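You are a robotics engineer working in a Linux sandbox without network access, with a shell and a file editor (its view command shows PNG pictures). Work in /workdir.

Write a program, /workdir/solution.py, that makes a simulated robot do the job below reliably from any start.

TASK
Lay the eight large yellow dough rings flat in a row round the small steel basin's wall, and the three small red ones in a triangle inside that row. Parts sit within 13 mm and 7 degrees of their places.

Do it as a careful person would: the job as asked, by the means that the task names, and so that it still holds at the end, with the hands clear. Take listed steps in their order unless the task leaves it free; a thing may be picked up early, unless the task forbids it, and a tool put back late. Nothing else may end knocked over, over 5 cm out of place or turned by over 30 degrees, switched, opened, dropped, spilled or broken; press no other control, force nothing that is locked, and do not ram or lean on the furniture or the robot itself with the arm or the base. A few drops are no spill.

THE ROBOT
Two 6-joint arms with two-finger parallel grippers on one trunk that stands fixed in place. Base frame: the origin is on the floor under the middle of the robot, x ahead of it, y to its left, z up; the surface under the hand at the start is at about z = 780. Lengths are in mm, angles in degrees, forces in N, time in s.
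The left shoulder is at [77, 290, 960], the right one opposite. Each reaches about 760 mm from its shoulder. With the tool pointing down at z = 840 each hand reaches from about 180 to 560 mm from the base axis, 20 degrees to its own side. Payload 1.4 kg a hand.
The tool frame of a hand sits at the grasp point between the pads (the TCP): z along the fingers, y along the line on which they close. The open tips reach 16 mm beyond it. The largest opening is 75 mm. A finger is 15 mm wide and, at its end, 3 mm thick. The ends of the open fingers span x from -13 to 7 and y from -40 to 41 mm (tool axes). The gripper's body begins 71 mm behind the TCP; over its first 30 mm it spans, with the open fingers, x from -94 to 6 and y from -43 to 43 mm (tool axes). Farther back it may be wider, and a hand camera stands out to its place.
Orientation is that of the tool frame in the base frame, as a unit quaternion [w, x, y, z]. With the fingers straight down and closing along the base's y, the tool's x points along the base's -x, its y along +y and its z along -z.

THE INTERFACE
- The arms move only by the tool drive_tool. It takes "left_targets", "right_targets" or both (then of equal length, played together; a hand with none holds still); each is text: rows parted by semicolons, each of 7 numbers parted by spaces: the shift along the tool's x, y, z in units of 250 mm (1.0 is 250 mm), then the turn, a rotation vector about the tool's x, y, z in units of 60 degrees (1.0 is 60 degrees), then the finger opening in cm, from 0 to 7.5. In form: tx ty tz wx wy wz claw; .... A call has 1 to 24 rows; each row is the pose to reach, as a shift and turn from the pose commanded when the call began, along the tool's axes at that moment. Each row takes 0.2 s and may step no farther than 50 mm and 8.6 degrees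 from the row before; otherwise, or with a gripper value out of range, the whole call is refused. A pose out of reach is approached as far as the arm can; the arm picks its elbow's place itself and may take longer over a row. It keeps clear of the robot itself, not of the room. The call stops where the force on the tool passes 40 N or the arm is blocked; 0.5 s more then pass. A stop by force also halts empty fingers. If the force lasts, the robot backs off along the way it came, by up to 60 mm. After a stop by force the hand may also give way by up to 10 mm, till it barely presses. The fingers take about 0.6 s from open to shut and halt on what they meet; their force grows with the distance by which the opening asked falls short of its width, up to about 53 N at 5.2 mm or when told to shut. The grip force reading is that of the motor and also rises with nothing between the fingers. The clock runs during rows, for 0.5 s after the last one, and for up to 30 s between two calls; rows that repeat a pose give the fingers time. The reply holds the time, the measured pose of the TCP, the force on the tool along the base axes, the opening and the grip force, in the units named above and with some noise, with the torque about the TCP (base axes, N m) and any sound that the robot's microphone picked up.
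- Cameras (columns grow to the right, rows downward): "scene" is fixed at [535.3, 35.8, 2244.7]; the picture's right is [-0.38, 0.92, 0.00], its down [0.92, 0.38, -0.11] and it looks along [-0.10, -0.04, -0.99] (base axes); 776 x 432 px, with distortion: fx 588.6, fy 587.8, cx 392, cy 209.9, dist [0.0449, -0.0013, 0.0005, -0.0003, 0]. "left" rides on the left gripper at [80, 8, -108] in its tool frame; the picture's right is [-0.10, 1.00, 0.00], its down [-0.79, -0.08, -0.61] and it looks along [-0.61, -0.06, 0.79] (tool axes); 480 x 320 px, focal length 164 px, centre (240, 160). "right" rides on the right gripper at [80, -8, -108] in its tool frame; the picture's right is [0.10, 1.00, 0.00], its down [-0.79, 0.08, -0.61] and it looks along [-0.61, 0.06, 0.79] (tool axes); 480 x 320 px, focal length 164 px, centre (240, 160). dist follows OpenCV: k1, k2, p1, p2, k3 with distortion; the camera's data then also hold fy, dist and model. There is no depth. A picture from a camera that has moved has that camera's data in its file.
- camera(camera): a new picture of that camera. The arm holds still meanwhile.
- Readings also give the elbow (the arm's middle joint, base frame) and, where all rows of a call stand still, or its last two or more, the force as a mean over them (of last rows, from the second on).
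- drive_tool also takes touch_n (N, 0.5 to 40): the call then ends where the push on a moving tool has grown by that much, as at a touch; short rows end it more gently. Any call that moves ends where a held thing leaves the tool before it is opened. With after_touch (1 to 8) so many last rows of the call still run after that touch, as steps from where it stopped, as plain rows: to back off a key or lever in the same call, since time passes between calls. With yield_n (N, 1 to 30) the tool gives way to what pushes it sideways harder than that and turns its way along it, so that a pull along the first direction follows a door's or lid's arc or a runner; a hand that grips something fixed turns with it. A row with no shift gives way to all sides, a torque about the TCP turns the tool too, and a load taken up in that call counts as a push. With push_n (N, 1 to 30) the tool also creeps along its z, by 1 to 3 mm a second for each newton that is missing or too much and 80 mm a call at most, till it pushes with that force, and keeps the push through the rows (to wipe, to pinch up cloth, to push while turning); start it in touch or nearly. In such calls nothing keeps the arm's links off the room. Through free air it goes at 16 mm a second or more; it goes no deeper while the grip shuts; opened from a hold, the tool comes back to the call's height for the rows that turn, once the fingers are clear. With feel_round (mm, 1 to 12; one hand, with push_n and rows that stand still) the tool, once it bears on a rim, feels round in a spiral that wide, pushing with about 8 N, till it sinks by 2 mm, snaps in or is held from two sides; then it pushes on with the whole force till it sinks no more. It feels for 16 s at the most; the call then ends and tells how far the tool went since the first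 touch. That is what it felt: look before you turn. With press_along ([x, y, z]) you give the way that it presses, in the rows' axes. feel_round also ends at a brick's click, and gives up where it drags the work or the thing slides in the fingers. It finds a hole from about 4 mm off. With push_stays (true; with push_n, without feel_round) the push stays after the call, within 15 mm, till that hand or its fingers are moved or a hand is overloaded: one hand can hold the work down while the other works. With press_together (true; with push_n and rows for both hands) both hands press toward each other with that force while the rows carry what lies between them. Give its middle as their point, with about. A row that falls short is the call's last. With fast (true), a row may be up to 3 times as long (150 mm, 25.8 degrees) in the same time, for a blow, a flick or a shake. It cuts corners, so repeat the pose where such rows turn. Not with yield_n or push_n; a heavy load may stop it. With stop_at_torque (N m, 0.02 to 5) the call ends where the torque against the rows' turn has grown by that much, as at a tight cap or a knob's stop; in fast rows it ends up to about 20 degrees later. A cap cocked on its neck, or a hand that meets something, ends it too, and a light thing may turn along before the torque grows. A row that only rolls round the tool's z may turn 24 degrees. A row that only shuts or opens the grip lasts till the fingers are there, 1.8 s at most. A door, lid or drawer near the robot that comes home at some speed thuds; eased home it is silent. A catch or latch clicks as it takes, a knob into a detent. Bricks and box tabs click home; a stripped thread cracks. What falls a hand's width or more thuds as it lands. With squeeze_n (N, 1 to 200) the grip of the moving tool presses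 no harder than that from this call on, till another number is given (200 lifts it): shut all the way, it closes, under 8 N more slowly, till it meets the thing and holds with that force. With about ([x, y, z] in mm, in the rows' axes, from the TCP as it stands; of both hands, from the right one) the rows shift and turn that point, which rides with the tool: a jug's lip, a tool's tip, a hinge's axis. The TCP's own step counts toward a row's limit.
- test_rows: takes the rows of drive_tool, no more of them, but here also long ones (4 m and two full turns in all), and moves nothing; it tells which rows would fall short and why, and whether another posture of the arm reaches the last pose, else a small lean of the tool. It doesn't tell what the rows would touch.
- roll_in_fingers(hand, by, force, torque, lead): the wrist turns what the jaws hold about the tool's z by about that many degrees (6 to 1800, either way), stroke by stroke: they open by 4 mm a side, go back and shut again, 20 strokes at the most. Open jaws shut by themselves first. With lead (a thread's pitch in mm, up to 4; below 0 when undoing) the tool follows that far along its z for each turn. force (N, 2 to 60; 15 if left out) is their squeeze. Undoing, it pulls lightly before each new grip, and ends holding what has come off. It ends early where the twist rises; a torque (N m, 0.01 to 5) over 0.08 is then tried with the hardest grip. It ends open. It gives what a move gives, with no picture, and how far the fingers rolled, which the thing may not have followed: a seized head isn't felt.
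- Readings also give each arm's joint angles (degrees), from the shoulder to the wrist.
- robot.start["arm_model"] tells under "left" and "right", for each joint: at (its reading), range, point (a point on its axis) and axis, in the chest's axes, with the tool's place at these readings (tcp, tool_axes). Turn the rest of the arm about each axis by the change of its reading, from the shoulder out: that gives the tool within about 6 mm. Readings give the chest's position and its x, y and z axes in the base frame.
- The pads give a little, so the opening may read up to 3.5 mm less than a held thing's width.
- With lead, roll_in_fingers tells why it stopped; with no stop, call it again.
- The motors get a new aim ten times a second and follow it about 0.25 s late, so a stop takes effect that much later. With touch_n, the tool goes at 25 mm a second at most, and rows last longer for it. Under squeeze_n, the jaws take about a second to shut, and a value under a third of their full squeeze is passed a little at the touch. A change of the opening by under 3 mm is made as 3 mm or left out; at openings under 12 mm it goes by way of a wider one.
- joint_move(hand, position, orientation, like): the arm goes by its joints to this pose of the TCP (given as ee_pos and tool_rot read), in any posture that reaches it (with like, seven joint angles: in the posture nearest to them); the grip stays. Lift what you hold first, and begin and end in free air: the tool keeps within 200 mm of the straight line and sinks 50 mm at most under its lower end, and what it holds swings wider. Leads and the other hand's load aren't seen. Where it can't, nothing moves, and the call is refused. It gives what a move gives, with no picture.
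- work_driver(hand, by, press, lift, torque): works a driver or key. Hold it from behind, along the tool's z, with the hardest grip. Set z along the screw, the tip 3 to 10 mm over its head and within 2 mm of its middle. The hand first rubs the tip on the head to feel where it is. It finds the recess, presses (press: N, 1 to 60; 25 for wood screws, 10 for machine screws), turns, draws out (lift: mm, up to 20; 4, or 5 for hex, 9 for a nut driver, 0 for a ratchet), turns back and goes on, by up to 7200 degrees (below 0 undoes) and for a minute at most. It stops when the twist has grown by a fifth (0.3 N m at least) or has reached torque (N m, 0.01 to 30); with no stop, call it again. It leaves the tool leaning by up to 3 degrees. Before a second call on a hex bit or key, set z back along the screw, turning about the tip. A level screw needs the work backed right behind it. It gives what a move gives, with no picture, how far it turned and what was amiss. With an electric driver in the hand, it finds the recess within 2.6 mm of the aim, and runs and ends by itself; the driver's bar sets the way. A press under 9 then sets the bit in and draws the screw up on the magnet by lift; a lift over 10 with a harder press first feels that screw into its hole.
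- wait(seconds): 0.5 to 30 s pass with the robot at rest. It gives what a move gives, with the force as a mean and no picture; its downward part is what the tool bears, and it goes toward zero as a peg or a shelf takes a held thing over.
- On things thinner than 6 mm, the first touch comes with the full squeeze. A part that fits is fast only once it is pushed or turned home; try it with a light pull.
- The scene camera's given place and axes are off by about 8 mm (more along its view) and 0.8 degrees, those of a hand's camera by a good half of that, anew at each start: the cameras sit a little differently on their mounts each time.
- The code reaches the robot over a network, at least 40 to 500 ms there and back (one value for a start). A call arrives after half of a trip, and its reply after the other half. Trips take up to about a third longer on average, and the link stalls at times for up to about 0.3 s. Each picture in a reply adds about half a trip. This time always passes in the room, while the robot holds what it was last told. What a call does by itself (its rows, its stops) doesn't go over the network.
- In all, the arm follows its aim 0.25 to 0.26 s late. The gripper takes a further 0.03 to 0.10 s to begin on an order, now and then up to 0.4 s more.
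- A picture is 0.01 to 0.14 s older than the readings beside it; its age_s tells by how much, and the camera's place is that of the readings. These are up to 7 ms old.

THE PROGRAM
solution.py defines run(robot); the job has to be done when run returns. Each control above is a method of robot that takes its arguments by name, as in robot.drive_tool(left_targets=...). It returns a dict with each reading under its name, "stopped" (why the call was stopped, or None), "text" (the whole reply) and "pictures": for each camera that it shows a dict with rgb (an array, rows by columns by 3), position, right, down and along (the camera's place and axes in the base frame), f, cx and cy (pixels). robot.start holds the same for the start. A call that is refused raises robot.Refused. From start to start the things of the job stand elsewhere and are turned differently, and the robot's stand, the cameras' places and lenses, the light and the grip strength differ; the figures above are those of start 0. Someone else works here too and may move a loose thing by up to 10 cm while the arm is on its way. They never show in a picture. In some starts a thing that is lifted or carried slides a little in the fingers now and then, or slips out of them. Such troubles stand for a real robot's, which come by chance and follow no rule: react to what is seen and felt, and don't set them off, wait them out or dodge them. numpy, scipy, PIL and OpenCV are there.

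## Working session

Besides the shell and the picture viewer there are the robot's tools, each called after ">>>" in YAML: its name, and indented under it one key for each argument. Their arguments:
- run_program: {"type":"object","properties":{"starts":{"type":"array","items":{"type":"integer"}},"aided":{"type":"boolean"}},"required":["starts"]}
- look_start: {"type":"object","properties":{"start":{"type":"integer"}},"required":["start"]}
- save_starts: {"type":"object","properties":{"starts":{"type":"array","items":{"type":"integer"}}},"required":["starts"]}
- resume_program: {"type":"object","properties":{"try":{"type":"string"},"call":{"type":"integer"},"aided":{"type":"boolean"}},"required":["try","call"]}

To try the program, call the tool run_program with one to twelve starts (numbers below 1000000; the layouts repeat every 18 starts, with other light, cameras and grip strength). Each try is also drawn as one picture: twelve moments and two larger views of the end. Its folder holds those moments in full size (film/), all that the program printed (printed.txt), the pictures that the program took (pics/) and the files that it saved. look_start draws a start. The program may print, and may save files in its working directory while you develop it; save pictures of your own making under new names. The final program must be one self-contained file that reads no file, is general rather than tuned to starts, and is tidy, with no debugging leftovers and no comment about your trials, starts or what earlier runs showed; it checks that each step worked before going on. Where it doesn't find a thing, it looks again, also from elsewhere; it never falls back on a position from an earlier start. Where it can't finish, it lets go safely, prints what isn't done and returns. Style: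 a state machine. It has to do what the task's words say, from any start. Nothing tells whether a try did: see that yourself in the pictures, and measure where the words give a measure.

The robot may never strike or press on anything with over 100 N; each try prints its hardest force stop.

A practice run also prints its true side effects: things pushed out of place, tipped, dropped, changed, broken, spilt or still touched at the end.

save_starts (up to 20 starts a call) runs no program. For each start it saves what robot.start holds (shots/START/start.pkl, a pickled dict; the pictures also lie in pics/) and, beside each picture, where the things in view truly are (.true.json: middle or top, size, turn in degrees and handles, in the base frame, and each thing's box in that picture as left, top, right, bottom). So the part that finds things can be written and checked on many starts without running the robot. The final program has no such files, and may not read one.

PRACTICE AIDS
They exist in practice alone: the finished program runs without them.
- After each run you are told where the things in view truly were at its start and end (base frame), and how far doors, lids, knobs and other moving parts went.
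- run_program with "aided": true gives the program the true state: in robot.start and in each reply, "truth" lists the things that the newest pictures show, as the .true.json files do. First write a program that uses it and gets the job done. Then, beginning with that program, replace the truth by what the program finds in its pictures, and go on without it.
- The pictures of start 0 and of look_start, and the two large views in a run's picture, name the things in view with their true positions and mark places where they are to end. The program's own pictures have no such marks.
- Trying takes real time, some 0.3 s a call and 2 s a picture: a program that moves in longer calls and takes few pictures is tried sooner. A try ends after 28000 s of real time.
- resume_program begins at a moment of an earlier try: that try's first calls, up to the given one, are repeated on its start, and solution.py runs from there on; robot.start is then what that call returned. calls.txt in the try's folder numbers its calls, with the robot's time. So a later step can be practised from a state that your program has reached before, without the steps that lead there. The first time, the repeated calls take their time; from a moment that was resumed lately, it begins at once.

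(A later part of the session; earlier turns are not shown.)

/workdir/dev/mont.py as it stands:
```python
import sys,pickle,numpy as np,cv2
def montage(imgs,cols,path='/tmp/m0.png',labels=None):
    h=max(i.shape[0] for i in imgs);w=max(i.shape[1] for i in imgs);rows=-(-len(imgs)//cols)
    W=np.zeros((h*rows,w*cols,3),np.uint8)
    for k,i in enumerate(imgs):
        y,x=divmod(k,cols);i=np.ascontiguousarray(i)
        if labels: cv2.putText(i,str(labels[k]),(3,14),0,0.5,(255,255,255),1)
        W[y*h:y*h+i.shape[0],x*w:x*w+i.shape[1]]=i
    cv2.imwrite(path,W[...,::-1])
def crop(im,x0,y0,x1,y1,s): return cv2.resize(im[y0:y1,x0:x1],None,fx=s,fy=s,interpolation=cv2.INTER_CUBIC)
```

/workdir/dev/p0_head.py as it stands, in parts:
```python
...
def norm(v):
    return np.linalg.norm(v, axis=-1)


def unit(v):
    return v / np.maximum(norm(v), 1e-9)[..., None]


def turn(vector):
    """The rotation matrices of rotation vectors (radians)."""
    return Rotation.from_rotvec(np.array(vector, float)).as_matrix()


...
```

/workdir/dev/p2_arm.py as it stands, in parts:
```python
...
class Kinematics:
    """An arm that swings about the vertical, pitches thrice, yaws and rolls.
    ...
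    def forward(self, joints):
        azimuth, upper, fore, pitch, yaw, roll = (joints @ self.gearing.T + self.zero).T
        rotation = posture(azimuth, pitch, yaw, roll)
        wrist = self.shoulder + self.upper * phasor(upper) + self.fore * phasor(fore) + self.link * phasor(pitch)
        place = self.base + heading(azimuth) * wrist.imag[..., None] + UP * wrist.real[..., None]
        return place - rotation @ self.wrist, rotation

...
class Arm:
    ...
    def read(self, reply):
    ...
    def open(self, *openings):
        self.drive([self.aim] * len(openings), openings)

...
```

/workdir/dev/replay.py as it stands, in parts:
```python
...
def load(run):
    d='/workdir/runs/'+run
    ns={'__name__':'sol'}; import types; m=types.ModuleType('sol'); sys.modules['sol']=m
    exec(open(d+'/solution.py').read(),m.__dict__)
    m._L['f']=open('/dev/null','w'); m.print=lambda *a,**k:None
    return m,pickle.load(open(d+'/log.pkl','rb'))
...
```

View /tmp/m0.png

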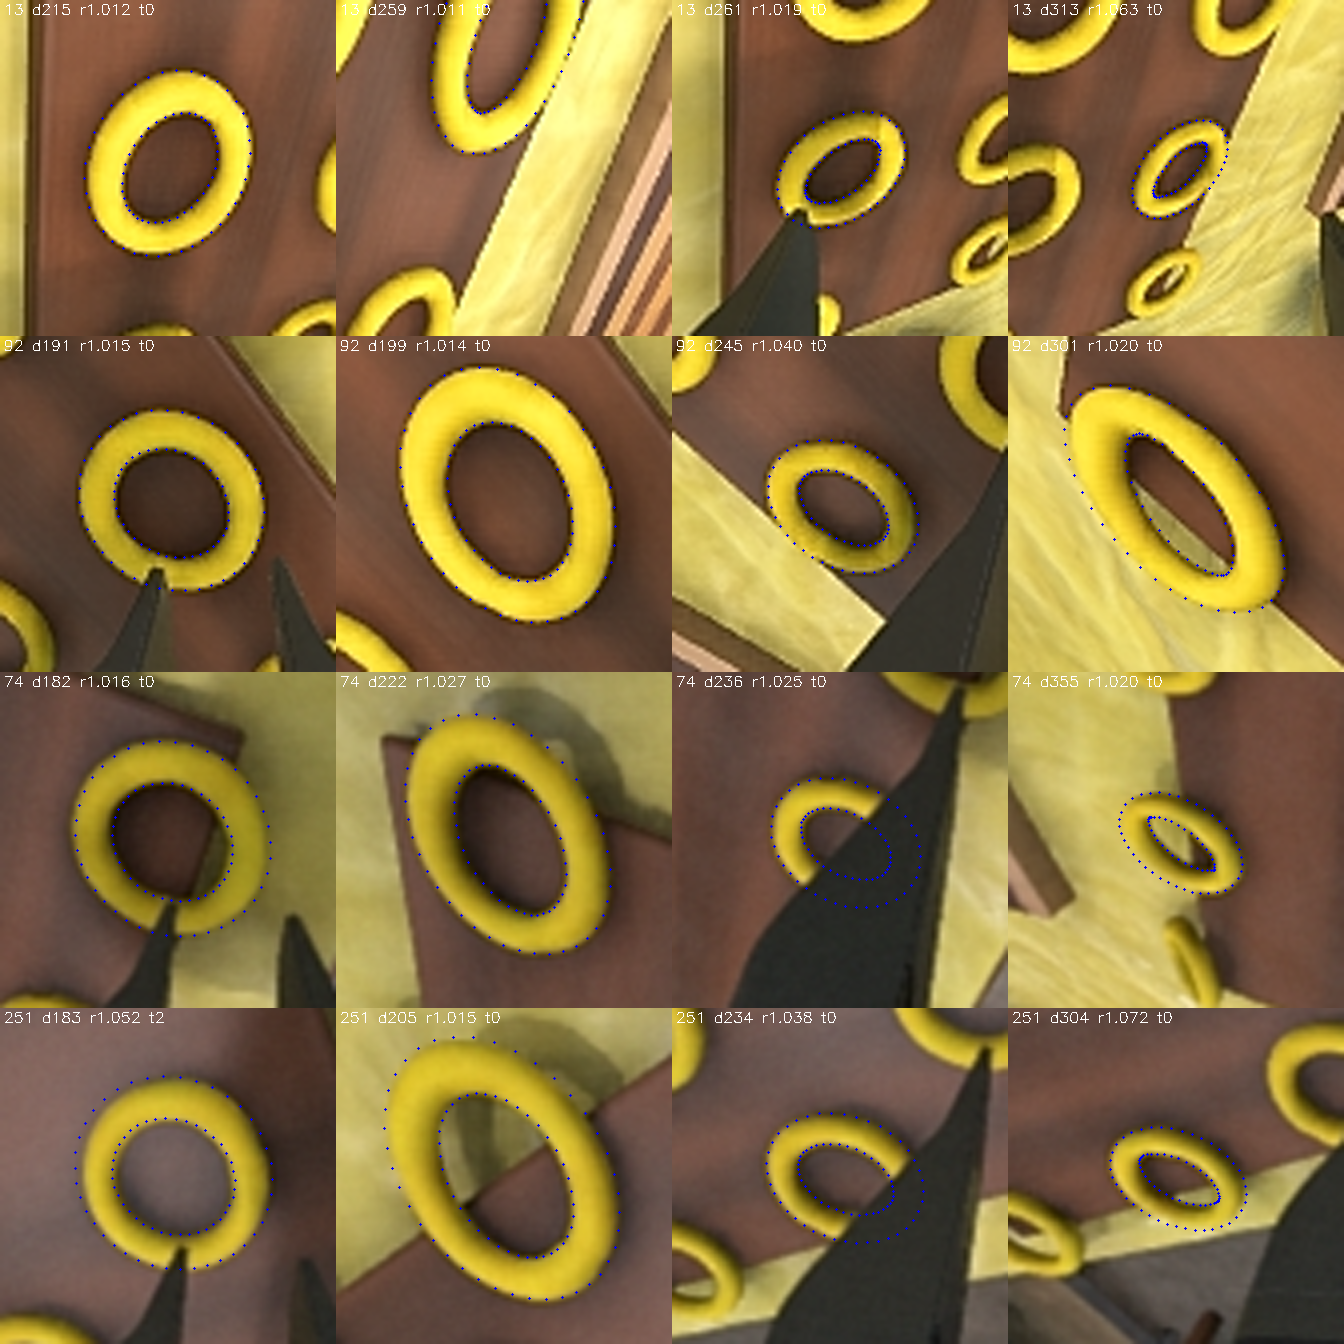

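```bash
cd /workdir/dev; export OMP_NUM_THREADS=1; cat > an_pinch.py <<'E'
import pickle,sys,numpy as np,re
np.set_printoptions(precision=1,suppress=True,linewidth=200,sign=' ')
for run in sys.argv[1:]:
    rec,looks=pickle.load(open(f'/workdir/runs/{run}/rec.pkl','rb'))
    i=0
    while i<len(rec):
        if rec[i]['caller']=='pinch':
            d=rec[i-1];s='%4d %s F%s '%(d['call'],d['side'][0],np.array(d['force']))
            while rec[i]['caller']=='pinch':
                e=rec[i];s+=' %.1f:%.1f/%.1f%s'%(e['openings'][-1],e['width'],e['squeeze'],'!'*e['stop']);i+=1
            e=rec[i];s+='  Fz %.1f -> up %.1f/%.1f%s'%(rec[i-1]['force'][2],e['width'],e['squeeze'],'!'*e['stop'])
            e=rec[i+1];s+=' next %.1f/%.1f%s'%(e['width'],e['squeeze'],'!'*e['stop'])
            print(s)
        i+=1
E
python an_pinch.py 009_start5 009_start8; grep -c "== GRASP" ../runs/009_start*/dbg.txt
```

```text
  63 r F[-1.3 -0.3  3.4]  11.6:12.1/2.7  Fz 6.1 -> up 11.8/1.0 next 11.8/1.8
 108 l F[-0.8  1.2  4.4]  11.6:12.0/2.5  Fz 3.5 -> up 11.7/1.3! next 11.7/1.0
 140 l F[-0.5 -0.8  6.6]  11.6:12.0/2.2  Fz 5.5 -> up 11.8/1.0 next 11.8/1.2
 166 l F[-1.8  0.6  8.1]  11.6:10.1/9.9  Fz 7.9 -> up 12.7/0.0 next 16.8/0.0
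 182 l F[ 0.3  1.5  4.9]  11.6:10.5/10.4  Fz 1.7 -> up 12.7/0.1 next 16.8/0.0
 199 l F[-0.6  1.5  4.9]  11.6:10.5/10.1  Fz 1.8 -> up 12.7/0.0 next 16.8/0.1
 217 l F[-1.8  1.6  7. ]  11.6:10.7/8.4  Fz 7.2 -> up 10.0/5.6 next 9.9/5.5
 240 l F[-1.   0.4  4.4]  11.6:10.5/10.0  Fz 2.2 -> up 12.7/0.1 next 16.8/0.1
 258 l F[-2.5  0.2  4.5]  11.6:11.4/0.0 11.2:11.4/0.2 10.9:10.7/0.4 10.6:10.8/0.1 10.2:10.1/1.5!  Fz 0.5 -> up 17.0/0.0 next 17.0/0.1
 276 l F[ 0.5  1.   4.5]  11.6:10.3/7.8  Fz 3.1 -> up 9.9/5.5 next 12.7/0.1
 307 l F[-0.9  1.   6.6]  11.6:10.1/5.9!  Fz 2.1 -> up 17.0/0.1 next 17.0/0.1
 320 l F[ 0.2  1.1  6.4]  11.6:10.9/12.5  Fz 6.0 -> up 12.7/0.0 next 16.8/0.1
 335 l F[-0.5  0.6  5.3]  11.6:10.1/5.4!  Fz 1.0 -> up 17.2/0.1 next 17.2/0.0
 348 l F[ 0.3  0.8  4.7]  11.6:10.3/7.0  Fz 4.7 -> up 9.9/4.8 next 9.9/5.0
 372 l F[ 0.5  1.9  5.6]  11.6:10.0/41.6  Fz 9.2 -> up 11.6/0.0 next 16.6/0.0
 448 l F[ 0.8  0.   8.2]  11.6:12.2/2.5  Fz 8.9 -> up 12.0/2.1 next 12.0/1.2
 626 l F[-8.4  4.   3.8]  11.6:12.0/0.2 11.2:11.2/0.8 10.9:11.2/1.0 10.6:10.7/2.4  Fz 0.2 -> up 10.5/2.0! next 10.5/1.6
 670 l F[-1.   0.4  8.4]  11.6:12.0/2.2  Fz 7.0 -> up 11.8/0.8 next 11.7/0.5!
 687 l F[-1.1  1.4  7.1]  11.6:10.4/10.6  Fz 6.6 -> up 12.7/0.0 next 16.8/0.1
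 703 l F[-0.9  1.4  6.1]  11.6:10.5/9.9  Fz 6.4 -> up 12.7/0.0 next 16.8/0.0
 719 l F[-0.9  1.7  4.6]  11.6:10.3/8.6  Fz 7.1 -> up 12.7/0.0 next 12.7/0.0
 737 l F[ 0.6  1.2  4.9]  11.6:10.7/11.0  Fz 5.7 -> up 12.7/0.0 next 16.8/0.1
 753 l F[-1.6  0.8  4.7]  11.6:10.7/10.0  Fz 3.0 -> up 12.7/0.0 next 16.8/0.1
 769 l F[-0.9  2.2  5.5]  11.6:10.7/9.3  Fz 3.6 -> up 12.7/0.1 next 16.8/0.0
 785 l F[-1.3  1.2  4.5]  11.6:10.7/11.1  Fz 3.8 -> up 12.7/0.0 next 12.7/0.1
  62 r F[-1.   0.1  1.2]  11.6:10.3/8.4  Fz 2.4 -> up 12.8/0.1 next 16.8/0.0
  77 r F[-0.1 -0.4  2.5]  11.6:10.0/8.5  Fz 2.1 -> up 12.6/0.1 next 16.6/0.1
  92 r F[ 0.2 -0.3  1.3]  11.6:11.7/0.4 11.2:11.7/0.0 10.9:11.1/1.9  Fz 1.3 -> up 10.9/1.1! next 16.9/0.0
 108 r F[ 0.4  0.4  1.5]  11.6:12.0/0.0 11.2:10.9/0.1 10.9:11.1/0.7 10.6:10.3/0.3 10.2:10.3/0.0 9.9:9.6/3.0  Fz 1.1 -> up 9.4/2.9 next 9.4/2.1
 166 r F[-5.1 -2.2  3. ]  11.6:11.8/1.8  Fz 1.1 -> up 11.5/1.3! next 11.5/1.4
 205 l F[ 0.7 -0.6  2.2]  11.6:11.5/0.6 11.2:11.7/1.7  Fz 3.5 -> up 11.5/1.1 next 11.5/0.5
 236 r F[ 0.2  0.5  5.2]  11.6:11.8/1.6 11.2:11.5/0.7 10.9:10.7/1.3 10.6:11.1/2.0!  Fz 2.7 -> up 17.1/0.0 next 17.1/0.0
 272 l F[-3.   1.2  1.6]  11.6:11.7/1.0 11.2:11.7/0.5 10.9:10.9/1.8  Fz 0.9 -> up 10.9/1.2! next 16.9/0.0
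 352 l F[ 0.2  0.6  1. ]  11.6:11.8/0.4!  Fz 2.2 -> up 16.8/0.0 next 16.8/0.0
 413 r F[-1.6 -5.3  0.7]  11.6:10.8/7.2  Fz 0.5 -> up 10.3/4.7 next 10.3/4.2
 441 l F[ 0.4  0.1  5.6]  11.6:10.3/8.9  Fz 3.4 -> up 12.8/0.1 next 16.8/0.1
 456 l F[ 0.6  1.8  4.5]  11.6:11.8/0.8 11.2:11.1/1.2 10.9:11.2/0.8 10.6:10.9/1.9  Fz 2.6 -> up 10.8/1.3 next 10.8/1.5
 522 l F[-2.7 -0.7  5.4]  11.6:10.5/9.1  Fz 2.9 -> up 12.8/0.1 next 16.8/0.0
 585 l F[ 0.4 -0.9  5.3]  11.6:11.8/0.1 11.2:10.9/0.0 10.9:11.1/0.3 10.6:10.5/1.9  Fz 1.5 -> up 10.0/0.0 next 17.1/0.0
 902 l F[ 0.1 -0.2  3.6]  11.6:11.8/3.3  Fz 4.7 -> up 11.5/2.0! next 11.5/1.6
 925 l F[ 0.  -0.8  4.7]  11.6:11.7/1.7  Fz 2.7 -> up 11.5/0.8 next 11.5/0.4
../runs/009_start5/dbg.txt:41
../runs/009_start8/dbg.txt:69
```

```bash
cd /workdir/dev; export OMP_NUM_THREADS=1; python - <<'E'
import pickle,numpy as np
st,log=pickle.load(open('/workdir/runs/009_start5/log.pkl','rb'))
for i in (141,167,168,170,218,219,373,374):
    n,k,r=log[i];print(i,n,[ (kk,vv[:140]) for kk,vv in k.items()] if i in(141,167) else '', r.get('clock'),r.get('left_gripper_width'),r.get('left_gripper_force'))
    if i in (167,168): print(r['text'][:900])
print([ (i,round(log[i][2]['clock']-log[i-1][2]['clock'],1),log[i][2]['left_gripper_width']) for i in (109,141,167,183,200,218,241,259,260,261,277,308,321,336,349,373,449,627,671,688)])
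E
cat exp5.py; cat arm1.py | head -40
```

```text
141 drive_tool [('left_targets', '0.000000 0.000000 0.000000 0.000000 0.000000 0.000000 1.560000; 0.000000 0.000000 0.000000 0.000000 0.000000 0.000000 1.160000')] 298.5 12.0 2.2
167 drive_tool [('left_targets', '0.000000 0.000000 0.000000 0.000000 0.000000 0.000000 1.560000; 0.000000 0.000000 0.000000 0.000000 0.000000 0.000000 1.160000')] 355.9 10.1 9.9
clock: 355.9
left_ee_pos: [373.6, 211.5, 807.6]
left_tool_rot: [-0.012, 0.725, -0.687, 0.045]
left_wrist_force: [-2.7, 0.9, 7.9]
left_mean force: [-2.0, 0.28, 7.27]
left_wrist_torque: [0.12, 0.06, 0.02]
left_gripper_width: 10.1
left_gripper_force: 9.9
left_joint angles: [7.1, 18.4, 0.0, 126.5, 30.1, 88.0, 100.3]
left_elbow: [163.2, 287.1, 1209.9]
right_ee_pos: [126.1, -556.4, 1008.3]
right_tool_rot: [-0.003, 0.604, 0.797, -0.005]
right_wrist_force: [-0.5, 0.5, -0.5]
right_mean force: [0.26, -0.04, 0.3]
right_wrist_torque: [-0.02, -0.01, 0.01]
right_gripper_width: 16.8
right_gripper_force: 0.0
right_joint angles: [-75.0, 8.2, 0.0, 89.4, 82.3, 90.7, -0.7]
right_elbow: [75.0, -355.9, 1221.3]
left joints allow a turn about the tool's z of: [230.0, -10.0]
chest position: [0.0, -0.2, 959.9]
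chest axes: [[1.0, 0.0, 0.0001], [0.0, 1.0, 0.0], [-0.0001, 0.0, 1.0]]
168 drive_tool  358.0 12.7 0.0
clock: 358.0
left_ee_pos: [372.7, 211.8, 859.2]
left_tool_rot: [-0.011, 0.725, -0.687, 0.044]
left_wrist_force: [0.2, -0.5, -2.8]
left_mean force: [0.3, -0.1, -1.62]
left_wrist_torque: [0.0, -0.07, 0.01]
left_gripper_width: 12.7
left_gripper_force: 0.0
left_joint angles: [7.1, 11.4, 0.0, 121.3, 42.4, 88.0, 100.3]
left_elbow: [132.1, 290.9, 1219.2]
right_ee_pos: [126.1, -556.4, 1008.3]
right_tool_rot: [-0.003, 0.604, 0.797, -0.005]
right_wrist_force: [0.3, -0.2, 0.0]
right_mean force: [-0.03, -0.14, -0.19]
right_wrist_torque: [-0.02, 0.01, 0.02]
right_gripper_width: 16.8
right_gripper_force: 0.1
right_joint angles: [-75.0, 8.2, 0.0, 89.4, 82.3, 90.7, -0.7]
right_elbow: [75.0, -355.9, 1221.3]
left joints allow a turn about the tool's z of: [230.0, -10.0]
chest position: [0.1, -0.2, 959.9]
chest axes: [[1.0, 0.0, 0.0], [0.0, 1.0, 0.0], [0.0, 0.0, 1.0]]
170 drive_tool  359.7 16.8 0.0
218 drive_tool  468.3 10.7 8.4
219 drive_tool  470.3 10.0 5.6
373 drive_tool  808.0 10.0 41.6
374 drive_tool  810.1 11.6 0.0
[(109, 1.2, 12.0), (141, 1.5, 12.0), (167, 1.7, 10.1), (183, 1.4, 10.5), (200, 1.4, 10.5), (218, 1.7, 10.7), (241, 1.4, 10.5), (259, 2.2, 11.4), (260, 1.4, 11.4), (261, 1.3, 10.7), (277, 1.6, 10.3), (308, 2.1, 10.1), (321, 1.4, 10.9), (336, 2.1, 10.1), (349, 1.5, 10.3), (373, 1.4, 10.0), (449, 1.4, 12.2), (627, 1.3, 12.0), (671, 1.3, 12.0), (688, 1.5, 10.4)]
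def run(robot):
    np.set_printoptions(precision=1,suppress=True,linewidth=160)
    log=[];L=Arm(robot,'left',log);Rr=Arm(robot,'right',log)
    f=open('out.txt','w')
    def P(*a): print(*a,file=f,flush=True)
    def pic(a,tag):
        r=a.call('camera',tag,camera=a.side);return View(r['pictures'][a.side]),r
    def near(r,c):
        T=[t for t in r['truth'] if 'dough ring' in t['name']]
        if not T: return None
        t=min(T,key=lambda t:norm(np.array(t['centre'])-c));return t['centre'],t['tilt']
    try:
        for a,sg in ((Rr,-1),(L,1)):
            p=np.array([300,sg*420.,1000]);a.move(p,a.ori(p,0,0))
        r=L.call('camera','scene',camera='scene');T=r['truth']
        Y=[t for t in T if 'yellow dough ring' in t['name']]+[t for t in T if 'red dough ring' in t['name']]
        first=abs(Y[0]['centre'][0]-394)+abs(Y[0]['centre'][1]-383)<4
        modes=[(10.5,200),(10,200),(9.5,200),(9,200),(8.5,200),(8,200),(7.5,200),(7,200),(10.5,200),(10,200),(9,200)] if first else [(10,2),(9.5,2),(9,2),(8.5,2),(8,2),(9,4),(9.5,4),(9,3),(10,2),(9.5,3),(9,2)]
        for t,(g0,sq) in zip(Y,modes):
            kind='yellow' if 'yellow' in t['name'] else 'red';a=L if kind=='yellow' else Rr
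            c=np.array(t['centre']);R=a.ori(c,np.clip((apart(c,a.K.pt[0])-400)/5,3,30),0);ring=Ring(kind,c.copy());out=[]
            def tcp(ring,h): return ring.centre+R[:,1]*ring.radius+UP*(h-5)-R@np.array([3,0,16.])
            for h in (60,35,14,0):
                e=a.move(tcp(ring,h),R,grip=25,hold=3,learn=h>0,squeeze_n=200)
                if h==60: continue
                if h==0:
                    if norm(e)>2.5: e=a.move(tcp(ring,h),R,hold=3,learn=False)
                    continue
                v,r=pic(a,'pick%d'%h);g=locate_ring(v,Ring(kind,ring.centre),20,(10,10,10))
                if g is not None: ring=g
            def st(t0): out.append('%.1fs %.1f/%.1f'%(a.r['clock']-t0,a.width,a.force))
            t0=a.r['clock'];a.send([a.cmd],g0,squeeze_n=sq);st(t0);p0=a.p.copy()
            t0=a.r['clock'];a.move(p0+[0,0,30],R);st(t0)
            t0=a.r['clock'];a.move(p0+[-40,40,40],R@Rz(40));st(t0)
            t0=a.r['clock'];a.move(p0+[0,0,30],R);st(t0)
            v,r=pic(a,'lift %s %s'%(g0,sq));n1=near(r,c+[0,0,30])
            t0=a.r['clock'];a.move(p0+[0,0,2],R,learn=False);st(t0)
            a.send([a.cmd],20);a.move(a.p+[0,0,50],R);v,r=pic(a,'after');P(kind,g0,sq,e,out,n1,near(r,c))
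    finally:
        pickle.dump((robot.start,log),open('log.pkl','wb'))
class Arm:
    def __init__(s,robot,side,log):
        s.robot=robot;s.side=side;s.K=Kin(robot.start,side);s.log=log
        s.read(robot.start);s.cmd=s.q.copy();s.grip=75.
        s.d=np.array([0.28,1.4,0.8,1.1,0.85,0.8]);s.b=np.array([0,-.15,-.1,0,0,0])
    def read(s,r):
        s.r=r;s.p=np.array(r[s.side+'_ee_pos']);s.Rm=q2m(r[s.side+'_tool_rot'])
        s.q=np.array(r[s.side+'_joint angles'])[JOINTS];s.width=r[s.side+'_gripper_width'];s.force=r[s.side+'_gripper_force']
        pp,_,P,W=s.K.chain(s.q);J=np.cross(W,pp-P).T*np.pi/180
        s.q=s.q+J.T@np.linalg.solve(J@J.T+16*np.eye(3),s.p-pp)
    def call(s,name,tag=None,**k):
        r=getattr(s.robot,name)(**k);s.log.append((name,tag,k,r))
        if r['stopped']: print(name,r['stopped'])
        if s.side+'_ee_pos' in r: s.read(r)
        return r
    def send(s,Q,grip=None,**k):
        if grip is not None: s.grip=grip
        for i in range(0,len(Q),24):
            p0,R0=s.K.fk(s.cmd);rows=[]
            for q in Q[i:i+24]:
                p,R=s.K.fk(q);rows.append(' '.join('%.6f'%v for v in np.r_[R0.T@(p-p0)/250,logm(R0.T@R)*3/np.pi,s.grip/10]))
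            r=s.call('drive_tool',q,**{s.side+'_targets':';'.join(rows)},**k);s.cmd=np.array(q)
        return r
    def ori(s,p,tilt,roll):
        az=np.degrees(np.arctan2(p[1]-s.K.pt[0][1],p[0]-s.K.pt[0][0]))
        return Rz(az)@Ry(-tilt)@DOWN@Rz(roll)
    def move(s,p,R,step=30,hold=2,grip=None,dead=0.08,learn=True,**k):
        p=np.array(p,float);p0,R0=s.K.fk(s.q);w=logm(R@R0.T)
        n=int(max(1,np.ceil(np.linalg.norm(p-p0)/step),np.ceil(np.degrees(np.linalg.norm(w))/6)))
        path=[s.q]
        for i in range(1,n+1):
            q,e=s.K.ik(p0+(p-p0)*i/n,rotv(w*i/n)@R0,path[-1]);path.append(q)
        if e>1: print('ik fail',p,e);return
        Q=[];ref=s.q.copy();c=s.cmd.copy();dr=np.zeros(6);q0=s.q.copy()
        for q in path[1:]:
            go=abs(q-ref)>dead;dr=np.where(go,np.sign(q-ref),dr)
            lag=s.b+dr*s.d
            if not Q:
                pre=np.where(go,s.q+lag,c);Q.append(pre)
            c=np.where(go,q+lag,c);ref=np.where(go,q,ref);Q.append(c)
```

```bash
cd /workdir/runs/009_start8; sed -n 56,70p calls.txt | cut -c1-200; sed -n 22,48p dbg.txt | cut -c1-200; cd /workdir/dev; python - <<'E'
import pickle,numpy as np,glob
for f in sorted(glob.glob('/workdir/runs/00[5-8]*/log.pkl')):
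    st,log=pickle.load(open(f,'rb'));out=[];last={}
    for n,tag,k,r in log:
        if n!='drive_tool': continue
        for s in ('left','right'):
            if s+'_targets' in k:
                g=[float(x.split()[-1])*10 for x in k[s+'_targets'].split(';')]
                if g[-1]!=last.get(s) and g[-1]<16: out.append('%s>%s%s:%.1f/%.1f'%(last.get(s),','.join('%g'%x for x in dict.fromkeys(g)),'s%g'%k['squeeze_n'] if k.get('squeeze_n',200)!=200 else '',r[s+'_gripper_width'],r[s+'_gripper_force']))
                last[s]=g[-1]
    print(f[14:],' '.join(out)[:1500])
E
```

```text
56 113.1 s drive_tool
57 118.7 s drive_tool
58 124.1 s drive_tool
59 124.4 s camera
60 126.7 s drive_tool
61 127.0 s camera
62 129.2 s drive_tool
63 131.2 s drive_tool
64 132.7 s drive_tool
65 134.6 s drive_tool
66 134.9 s camera
67 136.2 s drive_tool
68 138.0 s drive_tool
69 142.1 s drive_tool
70 144.5 s joint_move
== SURVEY t=110 call=54
  table [ 566.4 -145. ] 11 placed 0 phase {'yellow': 0, 'red': 0} basin err [0.9 0.9] TRUE 
   in basin 
== DECIDE t=110 call=55
  transfer right yellow [411.   40.4 797. ] tilt 0 -> [ 641.4 -145.   789. ]  cost 1.4 side 1 wrist [ -4.8 -11.6  50.5] tries 0
== APPROACH t=110 call=55
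  hover d [ 2.1 -2.3  8. ] tilt 4 dir 55 q 0.81 guess tilt 0 dir 0 true d [ 0.1 -0.   0. ] tilt 0
== GRASP t=124 call=59
  low d [0.6 0.5 1.4] tilt 3 dir 70 q 0.87 guess tilt 0 dir 0 true d [ 0.1 -0.   0. ] tilt 0
  down [ 0.5 -0.2 -1.1]
  pinch 11.6 10.3 8.4
  held [ -1.4 -21.7  16.6] [  5.6 -10.2] -> NONE sq 0.1 true [-11.2 -10.4  60.2] tilt 0
== RECOVER t=135 call=66
== SURVEY t=138 call=68
  table [ 566.4 -145. ] 11 placed 0 phase {'yellow': 0, 'red': 0} basin err [0.9 0.9] TRUE 
   in basin 
== DECIDE t=144 call=71
  transfer right yellow [409.4  41.7 797. ] tilt 0 -> [ 641.4 -145.   789. ]  cost 1.4 side 1 wrist [ -4.6 -12.1  50.6] tries 0
== APPROACH t=144 call=71
  hover d [ 0.7 -0.9  2.9] tilt 4 dir 79 q 0.80 guess tilt 0 dir 0 true d [-0.3 -0.3  0. ] tilt 0
== GRASP t=158 call=75
  low d [-1.5  2.3  1. ] tilt 3 dir 78 q 0.86 guess tilt 0 dir 0 true d [-0.3 -0.3  0. ] tilt 0
  down [ 0.9 -0.7 -1.8]
  pinch 11.6 10.0 8.5
  held [ -1.4 -21.7  17.2] [  5.6 -10.2] -> NONE sq 0.1 true [ -7.3 -10.8  61.6] tilt 0
== RECOVER t=168 call=81
== SURVEY t=171 call=83
005_start12/log.pkl 20.0>0:0.0/35.3 20.0>0:0.0/40.7
006_start5/log.pkl 26.0>14:14.0/0.2 14.0>0:0.0/39.4 26.0>14:14.0/0.1 14.0>0:0.0/39.0 26.0>0s4:10.7/2.7 26.0>0s2:11.4/1.9 26.0>0s6:11.4/4.5 26.0>0s4:0.0/0.7
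007_start5/log.pkl 26.0>0s3:11.2/2.7 26.0>0s2:11.7/1.6 0.0>11.1:11.4/1.3 26.0>0s1:17.6/0.6 70.0>0s3:49.9/7.7 70.0>0s1.5:51.5/0.9 26.0>14:14.2/0.0 14.0>10.7:10.4/0.9 26.0>9s2:10.8/2.4 26.0>4:3.1/0.1 28.2>4:4.2/0.0
008_start13/log.pkl 25.0>10s2:10.0/35.4 25.0>9.5s2:16.2/3.2 25.0>9s2:9.6/0.1 25.0>8.5s2:12.0/2.4 25.0>8s2:8.4/0.1 25.0>9s4:10.4/5.9 25.0>9.5s4:10.6/4.7 25.0>9s3:10.8/3.6 25.0>10s2:12.6/2.1 25.0>9.5s3:10.4/29.7 25.0>9s2:14.2/3.0
008_start5/log.pkl 25.0>10.5:11.1/2.9 25.0>10:10.9/5.5 25.0>9.5:10.1/7.2 25.0>9:10.7/7.0 25.0>8.5:9.5/8.7 25.0>8:9.6/18.7 25.0>7.5:8.8/20.1 25.0>7:8.7/20.1 25.0>10.5:10.1/0.7 25.0>10:10.1/0.7 25.0>9:10.3/11.5
```

```bash
cd /workdir/dev; export OMP_NUM_THREADS=1; python - <<'E'
import pickle,numpy as np
for run in ('009_start5','009_start8'):
    st,log=pickle.load(open(f'/workdir/runs/{run}/log.pkl','rb'))
    seen=set();keys=set()
    for i,(n,k,r) in enumerate(log):
        if n=='camera' and k['camera']=='scene':
            s=[(j,tuple(x['size'])) for j,x in enumerate(r['truth']) if 'dough' in x['name'] and x['size'] not in([54.,54.,10.],[38.,38.,10.])]
            for x in r['truth']: keys|=set(x)
            if tuple(s) not in seen: seen.add(tuple(s));print(run,i,s)
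    print(keys)
E
sed -n 49,400p ../runs/009_start8/dbg.txt | grep -E "hover|low|down|pinch|transfer|rim|STOP|laid" | head -90 | cut -c1-150
```

```text
009_start5 4 []
{'yaw', 'centre', 'tilt', 'foot_top_z', 'size', 'name'}
009_start8 4 []
{'yaw', 'centre', 'tilt', 'foot_top_z', 'size', 'name'}
  table [ 566.4 -145. ] 11 placed 0 phase {'yellow': 0, 'red': 0} basin err [0.9 0.9] TRUE 
  transfer right yellow [404.6  42.3 797. ] tilt 0 -> [ 641.4 -145.   789. ]  cost 1.4 side 1 wrist [ -4.6 -12.2  50.5] tries 0
  hover d [ 0.1 -1.   2.7] tilt 5 dir 75 q 0.77 guess tilt 0 dir 0 true d [ 0.5 -0.8  0. ] tilt 0
  low d [-0.7  1.7  1.1] tilt 4 dir 78 q 0.81 guess tilt 0 dir 0 true d [ 0.5 -0.8  0. ] tilt 0
  down [ 0.2 -1.6 -3.1]
  pinch 10.9 11.1 1.9
  STOPPED drive_tool stopped in row 2 (right hand): the held thing left the tool; the commanded pose is now the measured one
  table [ 566.4 -145. ] 11 placed 0 phase {'yellow': 0, 'red': 0} basin err [0.9 0.9] TRUE 
  transfer right yellow [401.2  44.3 797. ] tilt 0 -> [ 641.4 -145.   789. ]  cost 1.4 side 1 wrist [ -4.5 -12.3  50.5] tries 0
  hover d [ 0.4 -0.7  1.4] tilt 5 dir 71 q 0.78 guess tilt 0 dir 0 true d [-0.  -0.8  0. ] tilt 0
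  low d [-1.2  2.3  0.5] tilt 3 dir 71 q 0.76 guess tilt 0 dir 0 true d [-0.  -0.8  0. ] tilt 0
  down [-0.6  0.3 -0.9]
  pinch 9.850000000000001 9.6 3.0
  rim None
  laid [ 0.6 -0.4  1.9]
  table [ 494.3 -139.7] 11 placed 0 phase {'yellow': 0, 'red': 0} basin err [0.4 1.2] TRUE 
  transfer right yellow [475.   65.6 797. ] tilt 0 -> [ 569.3 -139.7  789. ]  cost 0.2 side 1 wrist [ -6.2  -1.9 106.2] tries 0
  hover d [-4.3 -1.7 -8.1] tilt 10 dir 18 q 0.90 guess tilt 0 dir 0 true d [ 1.1  0.7 -1. ] tilt 2
  low d [-0.7  5.2 -1.1] tilt 9 dir -1 q 0.90 guess tilt 0 dir 0 true d [ 1.1  1.7 -1. ] tilt 2
  down [  3.   -2.2 -13. ]
  table [ 494.4 -139.7] 11 placed 0 phase {'yellow': 0, 'red': 0} basin err [0.4 1.2] TRUE 
  transfer right yellow [421.9 133.  797. ] tilt 0 -> [ 569.4 -139.7  789. ]  cost 0.9 side 1 wrist [ -5.9  -1.8 106.4] tries 0
  hover d [-1.2 -3.   1.3] tilt 1 dir -144 q 0.92 guess tilt 0 dir 0 true d [ 0.5 -0.4  0. ] tilt 0
  low d [-0.2  2.4 -0.6] tilt 2 dir -38 q 0.89 guess tilt 0 dir 0 true d [ 0.5 -0.4  0. ] tilt 0
  down [-1.3 -1.8 -5.2]
  table [ 494.3 -139.7] 11 placed 0 phase {'yellow': 0, 'red': 0} basin err [0.4 1.2] TRUE 
  transfer right yellow [522.8  28.1 797. ] tilt 0 -> [ 569.3 -139.7  789. ]  cost 0.9 side -1 wrist [ -11.7   -0.6 -106.6] tries 0
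  hover d [ 1.6 -2.5  0.1] tilt 3 dir 17 q 0.93 guess tilt 0 dir 0 true d [ 0.5 -0.3  0. ] tilt 0
  low d [ 1.2 -1.7 -1.4] tilt 2 dir -31 q 0.95 guess tilt 0 dir 0 true d [ 0.5 -0.3  0. ] tilt 0
  down [ 2.   1.2 -4.6]
  pinch 11.6 11.8 1.8
  STOPPED drive_tool stopped in row 1 (right hand): the held thing left the tool; the commanded pose is now the measured one
  laid [ 0.1 -0.7  1. ]
  table [ 494.4 -139.7] 11 placed 0 phase {'yellow': 0, 'red': 0} basin err [0.4 1.2] TRUE 
  transfer right yellow [474.   64.9 797. ] tilt 0 -> [ 569.4 -139.7  789. ]  cost 2.2 side -1 wrist [  -5.8   -0.7 -106.3] tries 1
  hover d [ 5.  -5.5 -9.2] tilt 3 dir 168 q 0.92 guess tilt 0 dir 0 true d [ 1.1  0.4 -1. ] tilt 2
  low d [ 1.8 -1.3  0.5] tilt 4 dir 157 q 0.84 guess tilt 0 dir 0 true d [ 1.1  0.4 -1. ] tilt 2
  down [  1.9   1.9 -11.6]
  table [ 494.3 -139.7] 11 placed 0 phase {'yellow': 0, 'red': 0} basin err [0.4 1.1] TRUE 
  transfer left yellow [555.1 332.3 793.7] tilt 23 -> [ 569.3 -139.7  789. ]  cost 2.7 side 1 wrist [  0.3   2.1 105.7] tries 0
  hover d [-7.8  9.  -0.9] tilt 29 dir 5 q 0.82 guess tilt 23 dir 3 true d [0.3 0.4 2.3] tilt 28
  transfer left yellow [555.1 332.3 795.6] tilt 29 -> [ 569.3 -139.7  789. ]  cost 2.8 side 1 wrist [  6.3   2.8 104.8] tries 1
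  hover d [-3.5  2.6 -1. ] tilt 29 dir 4 q 0.80 guess tilt 29 dir 5 true d [0.3 0.4 0.4] tilt 28
  low d [2.7 0.7 0. ] tilt 28 dir 4 q 0.73 guess tilt 29 dir 4 true d [0.3 0.4 0.4] tilt 28
  down [-0.7 -0.9  1.4]
  pinch 11.25 11.7 1.7
  rim None
  laid [ 0.6 -0.2 -0.7]
  table [ 494.3 -139.7] 11 placed 0 phase {'yellow': 0, 'red': 0} basin err [0.4 1.1] TRUE 
  transfer right yellow [422.  133.1 797. ] tilt 0 -> [ 569.3 -139.7  789. ]  cost 2.8 side 1 wrist [ -5.8  -1.5 106.5] tries 1
  hover d [-1.  -1.5  1. ] tilt 2 dir -166 q 0.92 guess tilt 0 dir 0 true d [ 0.3 -0.4  0. ] tilt 0
  low d [-0.8  2.  -0.6] tilt 1 dir -117 q 0.87 guess tilt 0 dir 0 true d [ 0.3 -0.4  0. ] tilt 0
  down [ 1.9 -0.7 -4.8]
  STOPPED drive_tool stopped in row 2 (right hand): the held thing left the tool; the commanded pose is now the measured one
  table [ 494.4 -139.7] 11 placed 0 phase {'yellow': 0, 'red': 0} basin err [0.4 1.1] TRUE 
  transfer right yellow [473.8  63.1 797. ] tilt 0 -> [ 569.4 -139.7  789. ]  cost 4.2 side 1 wrist [ -5.7  -1.5 106.3] tries 2
  hover d [-4.1  0.9 -7.7] tilt 9 dir 18 q 0.91 guess tilt 0 dir 0 true d [ 1.2  1.2 -1. ] tilt 2
  low d [-0.5  7.4 -1.8] tilt 11 dir 3 q 0.89 guess tilt 0 dir 0 true d [ 3.3  3.2 -2. ] tilt 2
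  down [  0.3   0.8 -13.5]
  table [ 494.3 -139.7] 11 placed 0 phase {'yellow': 0, 'red': 0} basin err [0.4 1.1] TRUE 
  transfer left yellow [557.2 124.4 797. ] tilt 0 -> [ 569.3 -139.7  789. ]  cost 4.4 side -1 wrist [ -16.8   13.4 -102.7] tries 0
  hover d [-2.6  3.3 -0.1] tilt 7 dir -101 q 0.88 guess tilt 0 dir 0 true d [ 0.2 -0.7  0. ] tilt 0
  low d [-2.  -3.4 -0.4] tilt 5 dir -63 q 0.85 guess tilt 0 dir 0 true d [ 0.2 -0.7  0. ] tilt 0
  down [ 3.7  3.  -2.6]
  pinch 10.9 10.9 1.8
  STOPPED drive_tool stopped in row 1 (left hand): the held thing left the tool; the commanded pose is now the measured one
  table [ 494.3 -139.7] 11 placed 0 phase {'yellow': 0, 'red': 0} basin err [0.4 1.1] TRUE 
  transfer left yellow [558.8 121.1 797. ] tilt 0 -> [ 569.3 -139.7  789. ]  cost 4.4 side -1 wrist [ -16.7   13.3 -102.7] tries 0
  hover d [-1.6  1.8 -1.8] tilt 6 dir -126 q 0.88 guess tilt 0 dir 0 true d [-0.3 -0.4  0. ] tilt 0
  low d [-2.  -2.5 -1. ] tilt 3 dir -124 q 0.86 guess tilt 0 dir 0 true d [-0.3 -0.4  0. ] tilt 0
  down [-0.4  3.3 -6.2]
  table [ 494.4 -139.7] 11 placed 0 phase {'yellow': 0, 'red': 0} basin err [0.4 1.2] TRUE 
  transfer left yellow [551.5 234.9 797. ] tilt 0 -> [ 569.4 -139.7  789. ]  cost 4.4 side 1 wrist [-16.1 -12.1  99.9] tries 0
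  hover d [-1.3  0.2 -1.5] tilt 3 dir 123 q 0.88 guess tilt 0 dir 0 true d [0.6 0.4 0. ] tilt 0
  low d [-0.   3.8 -1.2] tilt 5 dir 130 q 0.81 guess tilt 0 dir 0 true d [0.6 0.4 0. ] tilt 0
  down [ 1.5 -4.7 -6.9]
  table [ 494.4 -139.7] 11 placed 0 phase {'yellow': 0, 'red': 0} basin err [0.4 1.2] TRUE 
  transfer right yellow [405.  230.4 797. ] tilt 0 -> [ 569.4 -139.7  789. ]  cost 4.5 side 1 wrist [-22.5 -13.6 103.9] tries 0
  hover d [ 0.6  1.3 -1.7] tilt 2 dir -48 q 0.82 guess tilt 0 dir 0 true d [-0.1  0.   0. ] tilt 0
  low d [-3.8  3.1 -0.4] tilt 3 dir 2 q 0.90 guess tilt 0 dir 0 true d [-0.1  0.   0. ] tilt 0
  down [ 3.6 -0.7 -6.6]
  table [ 494.3 -139.7] 11 placed 0 phase {'yellow': 0, 'red': 0} basin err [0.4 1.1] TRUE 
  transfer right yellow [426.1 138.2 797. ] tilt 0 -> [ 569.3 -139.7  789. ]  cost 4.9 side -1 wrist [ -11.6   -0.2 -106.3] tries 2
  hover d [ 3.7 -1.2 -0.7] tilt 2 dir 55 q 0.93 guess tilt 0 dir 0 true d [0.2 0.4 0. ] tilt 0
  low d [ 1.9 -1.9 -0.5] tilt 0 dir 38 q 0.90 guess tilt 0 dir 0 true d [0.2 0.4 0. ] tilt 0
  down [ 3.7  1.1 -6. ]
  table [ 494.4 -139.7] 11 placed 0 phase {'yellow': 0, 'red': 0} basin err [0.4 1.1] TRUE 
  transfer left yellow [397.2 333.3 797. ] tilt 0 -> [ 569.4 -139.7  789. ]  cost 5.0 side 1 wrist [ -3.2 -10.3  43.8] tries 0
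  hover d [-0.8 -2.5  1.7] tilt 2 dir 40 q 0.87 guess tilt 0 dir 0 true d [0.2 0.6 0. ] tilt 0
  low d [-0.9  0.3  0.8] tilt 3 dir 68 q 0.79 guess tilt 0 dir 0 true d [0.2 0.6 0. ] tilt 0
```

```bash
cd /workdir/dev; export OMP_NUM_THREADS=1; cat > an_model.py <<'E'
from mont import *
exec(''.join(open(f).read() for f in ('p0_head.py','p1_vision.py','p2_arm.py')))
np.set_printoptions(precision=2,suppress=True,linewidth=200,sign=' ')
def torques(K,J):
    """gravity torque features per joint: upper arm, forearm and hand masses"""
    def U(J):
        az,up,fo,pi,ya,ro=(J@K.gearing.T+K.zero).T
        p,R=K.forward(J)
        e=K.upper*np.cos(np.radians(up));w=e+K.fore*np.cos(np.radians(fo))
        com=p+R@np.array([-20.,0,-120])
        return (1.2*e/2+1.0*(e+w)/2+0.7*w+0.9*com[:,2])*9.81e-3
    return np.stack([(U(J+0.01*e)-U(J-0.01*e))/np.radians(0.02) for e in np.eye(6)],1)
for run in sys.argv[1:]:
    st,log=pickle.load(open(f'/workdir/runs/{run}/log.pkl','rb'));D=pickle.load(open(f'/workdir/runs/{run}/pnp.pkl','rb'))
    for side in ('left','right'):
        K=Kinematics(st,side);J=[];A=[];S=[];T=[];idx=[];isrim=[]
        for i,d in enumerate(D):
            if d['side']!=side: continue
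            L=[(s,t,0) for s,t in zip(d['S'],d['T']) if norm(s)<330]+([(*d['rim'],1)] if d['rim'] and norm(d['rim'][0])<330 else [])
            for s,t,k in L: J.append(d['joints']);A.append(d['aim']-d['joints']);S.append(s);T.append(t);idx.append(i);isrim.append(k);ma=d['mount_axes'];gm=d['given_mount']
        J,A,S,T,idx,isrim=map(np.array,(J,A,S,T,idx,isrim));G=torques(K,J);rays=unit(S)
        print(run,side,len(J),'views',len(set(idx)),'G range',G.min(0),G.max(0))
        names=dict(off=(6,3),mount=(3,4),mrot=(3,.6),shift=(3,5),grav=(6,3),gsign=(6,1),lag=(6,1),trot=(2,3))
        def model(x,use):
            P={};k=0
            for n,(c,s) in names.items():
                if n in use: P[n]=x[k:k+c]*s;k+=c
                else: P[n]=np.zeros(c)
            q=J+P['off']-P['grav']*G-P['gsign']*np.tanh(G/0.03)+P['lag']*np.tanh(A/0.3)
            p,R=K.forward(q)
            w=p+R@K.wrist;R=R@turn(np.radians(np.r_[P['trot'],0]));p=w-R@K.wrist
            c=(np.einsum('ni,nij->nj',T-p-P['shift'],R)-gm-P['mount'])@(turn(np.radians(P['mrot']))@ma)
            return c,P
        for use in (['off','mount','mrot'],['off','mount','mrot','shift'],['off','mount','mrot','trot'],['off','mount','mrot','grav'],['off','mount','mrot','gsign'],['off','mount','mrot','lag'],['off','mount','mrot','grav','gsign','lag','shift']):
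            n=sum(names[u][0] for u in use)
            def f(x): c,P=model(x,use);return np.r_[np.cross(rays,c).ravel(),x]
            s=least_squares(f,np.zeros(n),loss='soft_l1');c,P=model(s.x,use);e=norm(np.cross(rays,c));r=norm(S)/norm(c)
            print('  %-22s med %.2f p90 %.2f ring %.3f+-%.3f rim %.3f+-%.3f'%(','.join(use[3:]),np.median(e),np.percentile(e,90),np.median(r[isrim==0]),1.48*np.median(abs(r[isrim==0]-np.median(r[isrim==0]))),np.median(r[isrim==1]),r[isrim==1].std()),*[f'{u}{P[u]}' for u in use if len(use)>5 or u==use[-1]])
E
python an_model.py 009_start5 009_start8
```

```text
009_start5 left 227 views 80 G range [ -0.   -12.95  -5.57  -0.62  -0.23  -0.12] [ 0.   -2.47 -4.04  0.24  0.13  0.1 ]
                         med 1.29 p90 2.35 ring 1.015+-0.021 rim 0.995+-0.009 mrot[ 0.18 -0.2  -0.16]
  shift                  med 1.14 p90 2.30 ring 1.013+-0.021 rim 0.991+-0.010 shift[-1.97 -0.07  2.19]
  trot                   med 1.29 p90 2.34 ring 1.015+-0.021 rim 0.995+-0.009 trot[ 0.12 -0.02]
  grav                   med 1.04 p90 2.24 ring 1.015+-0.019 rim 0.991+-0.008 grav[-0.    0.13 -0.15  1.55  3.54 -0.64]
  gsign                  med 1.09 p90 2.44 ring 1.014+-0.020 rim 0.995+-0.009 gsign[-0.    0.03  0.02 -0.12  0.08 -0.31]
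  lag                    med 0.84 p90 1.56 ring 1.016+-0.020 rim 0.997+-0.008 lag[-0.23 -0.05 -0.05 -0.08 -0.09 -0.05]
  grav,gsign,lag,shift   med 0.68 p90 1.32 ring 1.014+-0.019 rim 0.992+-0.007 off[ 0.22 -1.1   0.94 -0.45  0.62  1.63] mount[ 3.56  1.6   1.1 ] mrot[-0.14  0.25 -0.12] grav[-0.    0.08 -0.18  1.44  1.78  3.04] gsign[ 0.   -0.12  0.1  -0.08  0.04 -0.59] lag[-0.2  -0.1  -0.04 -0.08 -0.08 -0.1 ] shift[-1.4  -0.04  0.47]
009_start5 right 25 views 11 G range [  0.   -12.34  -5.44  -0.56  -0.16  -0.12] [ 0.   -2.06 -5.17 -0.11  0.21  0.11]
                         med 1.73 p90 3.34 ring 1.021+-0.015 rim 0.993+-0.006 mrot[-1.    1.65  0.08]
  shift                  med 0.92 p90 1.57 ring 1.021+-0.027 rim 0.998+-0.004 shift[12.32 -2.32 12.46]
  trot                   med 1.76 p90 2.87 ring 1.022+-0.020 rim 0.988+-0.005 trot[-1.19  2.56]
  grav                   med 1.38 p90 2.40 ring 1.023+-0.016 rim 0.994+-0.006 grav[-0.   -0.08 -0.93 -4.4  -4.22  0.25]
  gsign                  med 1.52 p90 3.64 ring 1.025+-0.017 rim 0.993+-0.003 gsign[ 0.    0.16 -0.2   0.24 -0.89  0.07]
  lag                    med 1.02 p90 1.95 ring 1.018+-0.014 rim 0.989+-0.006 lag[-0.17 -0.16 -0.09 -0.26 -0.17 -0.3 ]
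  grav,gsign,lag,shift   med 0.29 p90 0.69 ring 1.022+-0.023 rim 1.000+-0.003 off[-0.26 -0.13  0.09  2.52 -1.16 -0.48] mount[ 2.   -0.78 -0.69] mrot[ 0.04 -0.1   0.01] grav[ 0.    0.06 -0.03  0.02  0.45  0.08] gsign[-0.   -0.01  0.01  0.22 -0.28  0.11] lag[-0.05 -0.12 -0.14 -0.29 -0.12  0.11] shift[ 10.16   0.72   1.63]
009_start8 left 408 views 115 G range [ -0.   -13.49  -5.74  -0.59  -0.28  -0.12] [ 0.   -3.33 -3.99  0.31  0.29  0.12]
                         med 1.37 p90 2.46 ring 1.022+-0.020 rim 1.000+-0.007 mrot[-0.06 -0.65 -0.07]
  shift                  med 1.27 p90 2.44 ring 1.020+-0.018 rim 0.997+-0.007 shift[-1.78  1.02  0.22]
  trot                   med 1.37 p90 2.45 ring 1.022+-0.020 rim 1.000+-0.007 trot[-0.09 -0.59]
  grav                   med 1.25 p90 2.42 ring 1.022+-0.017 rim 0.999+-0.007 grav[-0.    0.06  0.17  0.03  0.99  0.67]
  gsign                  med 1.37 p90 2.47 ring 1.022+-0.020 rim 1.000+-0.007 gsign[-0.    0.05  0.02 -0.04 -0.01  0.03]
  lag                    med 0.96 p90 1.95 ring 1.022+-0.019 rim 0.996+-0.004 lag[-0.19 -0.05 -0.06 -0.1  -0.05 -0.06]
  grav,gsign,lag,shift   med 0.80 p90 1.81 ring 1.021+-0.017 rim 1.000+-0.004 off[ 0.25 -0.78  0.3  -1.27 -0.39  0.67] mount[-6.55  1.24  1.05] mrot[-0.05 -0.19 -0.09] grav[-0.    0.06  0.11  0.07  0.12 -0.53] gsign[ 0.   -0.08  0.03  0.02  0.02  0.07] lag[-0.21 -0.06 -0.03 -0.05 -0.09 -0.07] shift[ 0.09  1.89  0.64]
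009_start8 right 326 views 73 G range [ -0.   -13.4   -5.69  -0.6   -0.2   -0.09] [ 0.   -2.55 -4.96  0.06  0.35  0.11]
                         med 1.82 p90 3.01 ring 1.032+-0.023 rim 0.987+-0.011 mrot[ 0.66 -0.23  0.14]
  shift                  med 1.51 p90 2.85 ring 1.031+-0.020 rim 0.996+-0.006 shift[-7.24 -1.61 -2.78]
  trot                   med 1.82 p90 3.01 ring 1.032+-0.022 rim 0.987+-0.011 trot[ 0.67 -0.35]
  grav                   med 1.69 p90 2.96 ring 1.029+-0.020 rim 0.989+-0.005 grav[-0.    0.22 -0.03  1.08  4.1   4.57]
  gsign                  med 1.75 p90 2.90 ring 1.031+-0.021 rim 0.986+-0.013 gsign[-0.   -0.01  0.09 -0.28 -0.35  0.17]
  lag                    med 1.15 p90 2.41 ring 1.031+-0.021 rim 0.986+-0.012 lag[-0.2  -0.06 -0.03 -0.   -0.14 -0.03]
  grav,gsign,lag,shift   med 0.78 p90 1.82 ring 1.027+-0.019 rim 0.993+-0.004 off[-0.52 -2.57  0.84 -1.61 -1.57  0.09] mount[-2.88 -2.76  5.64] mrot[ 0.67  0.61  0.12] grav[ 0.    0.17 -0.1   1.35  3.21  2.7 ] gsign[ 0.   -0.22  0.09 -0.12 -0.46 -0.14] lag[-0.19 -0.06 -0.02 -0.03 -0.1   0.01] shift[-6.67 -0.31 -4.44]
```

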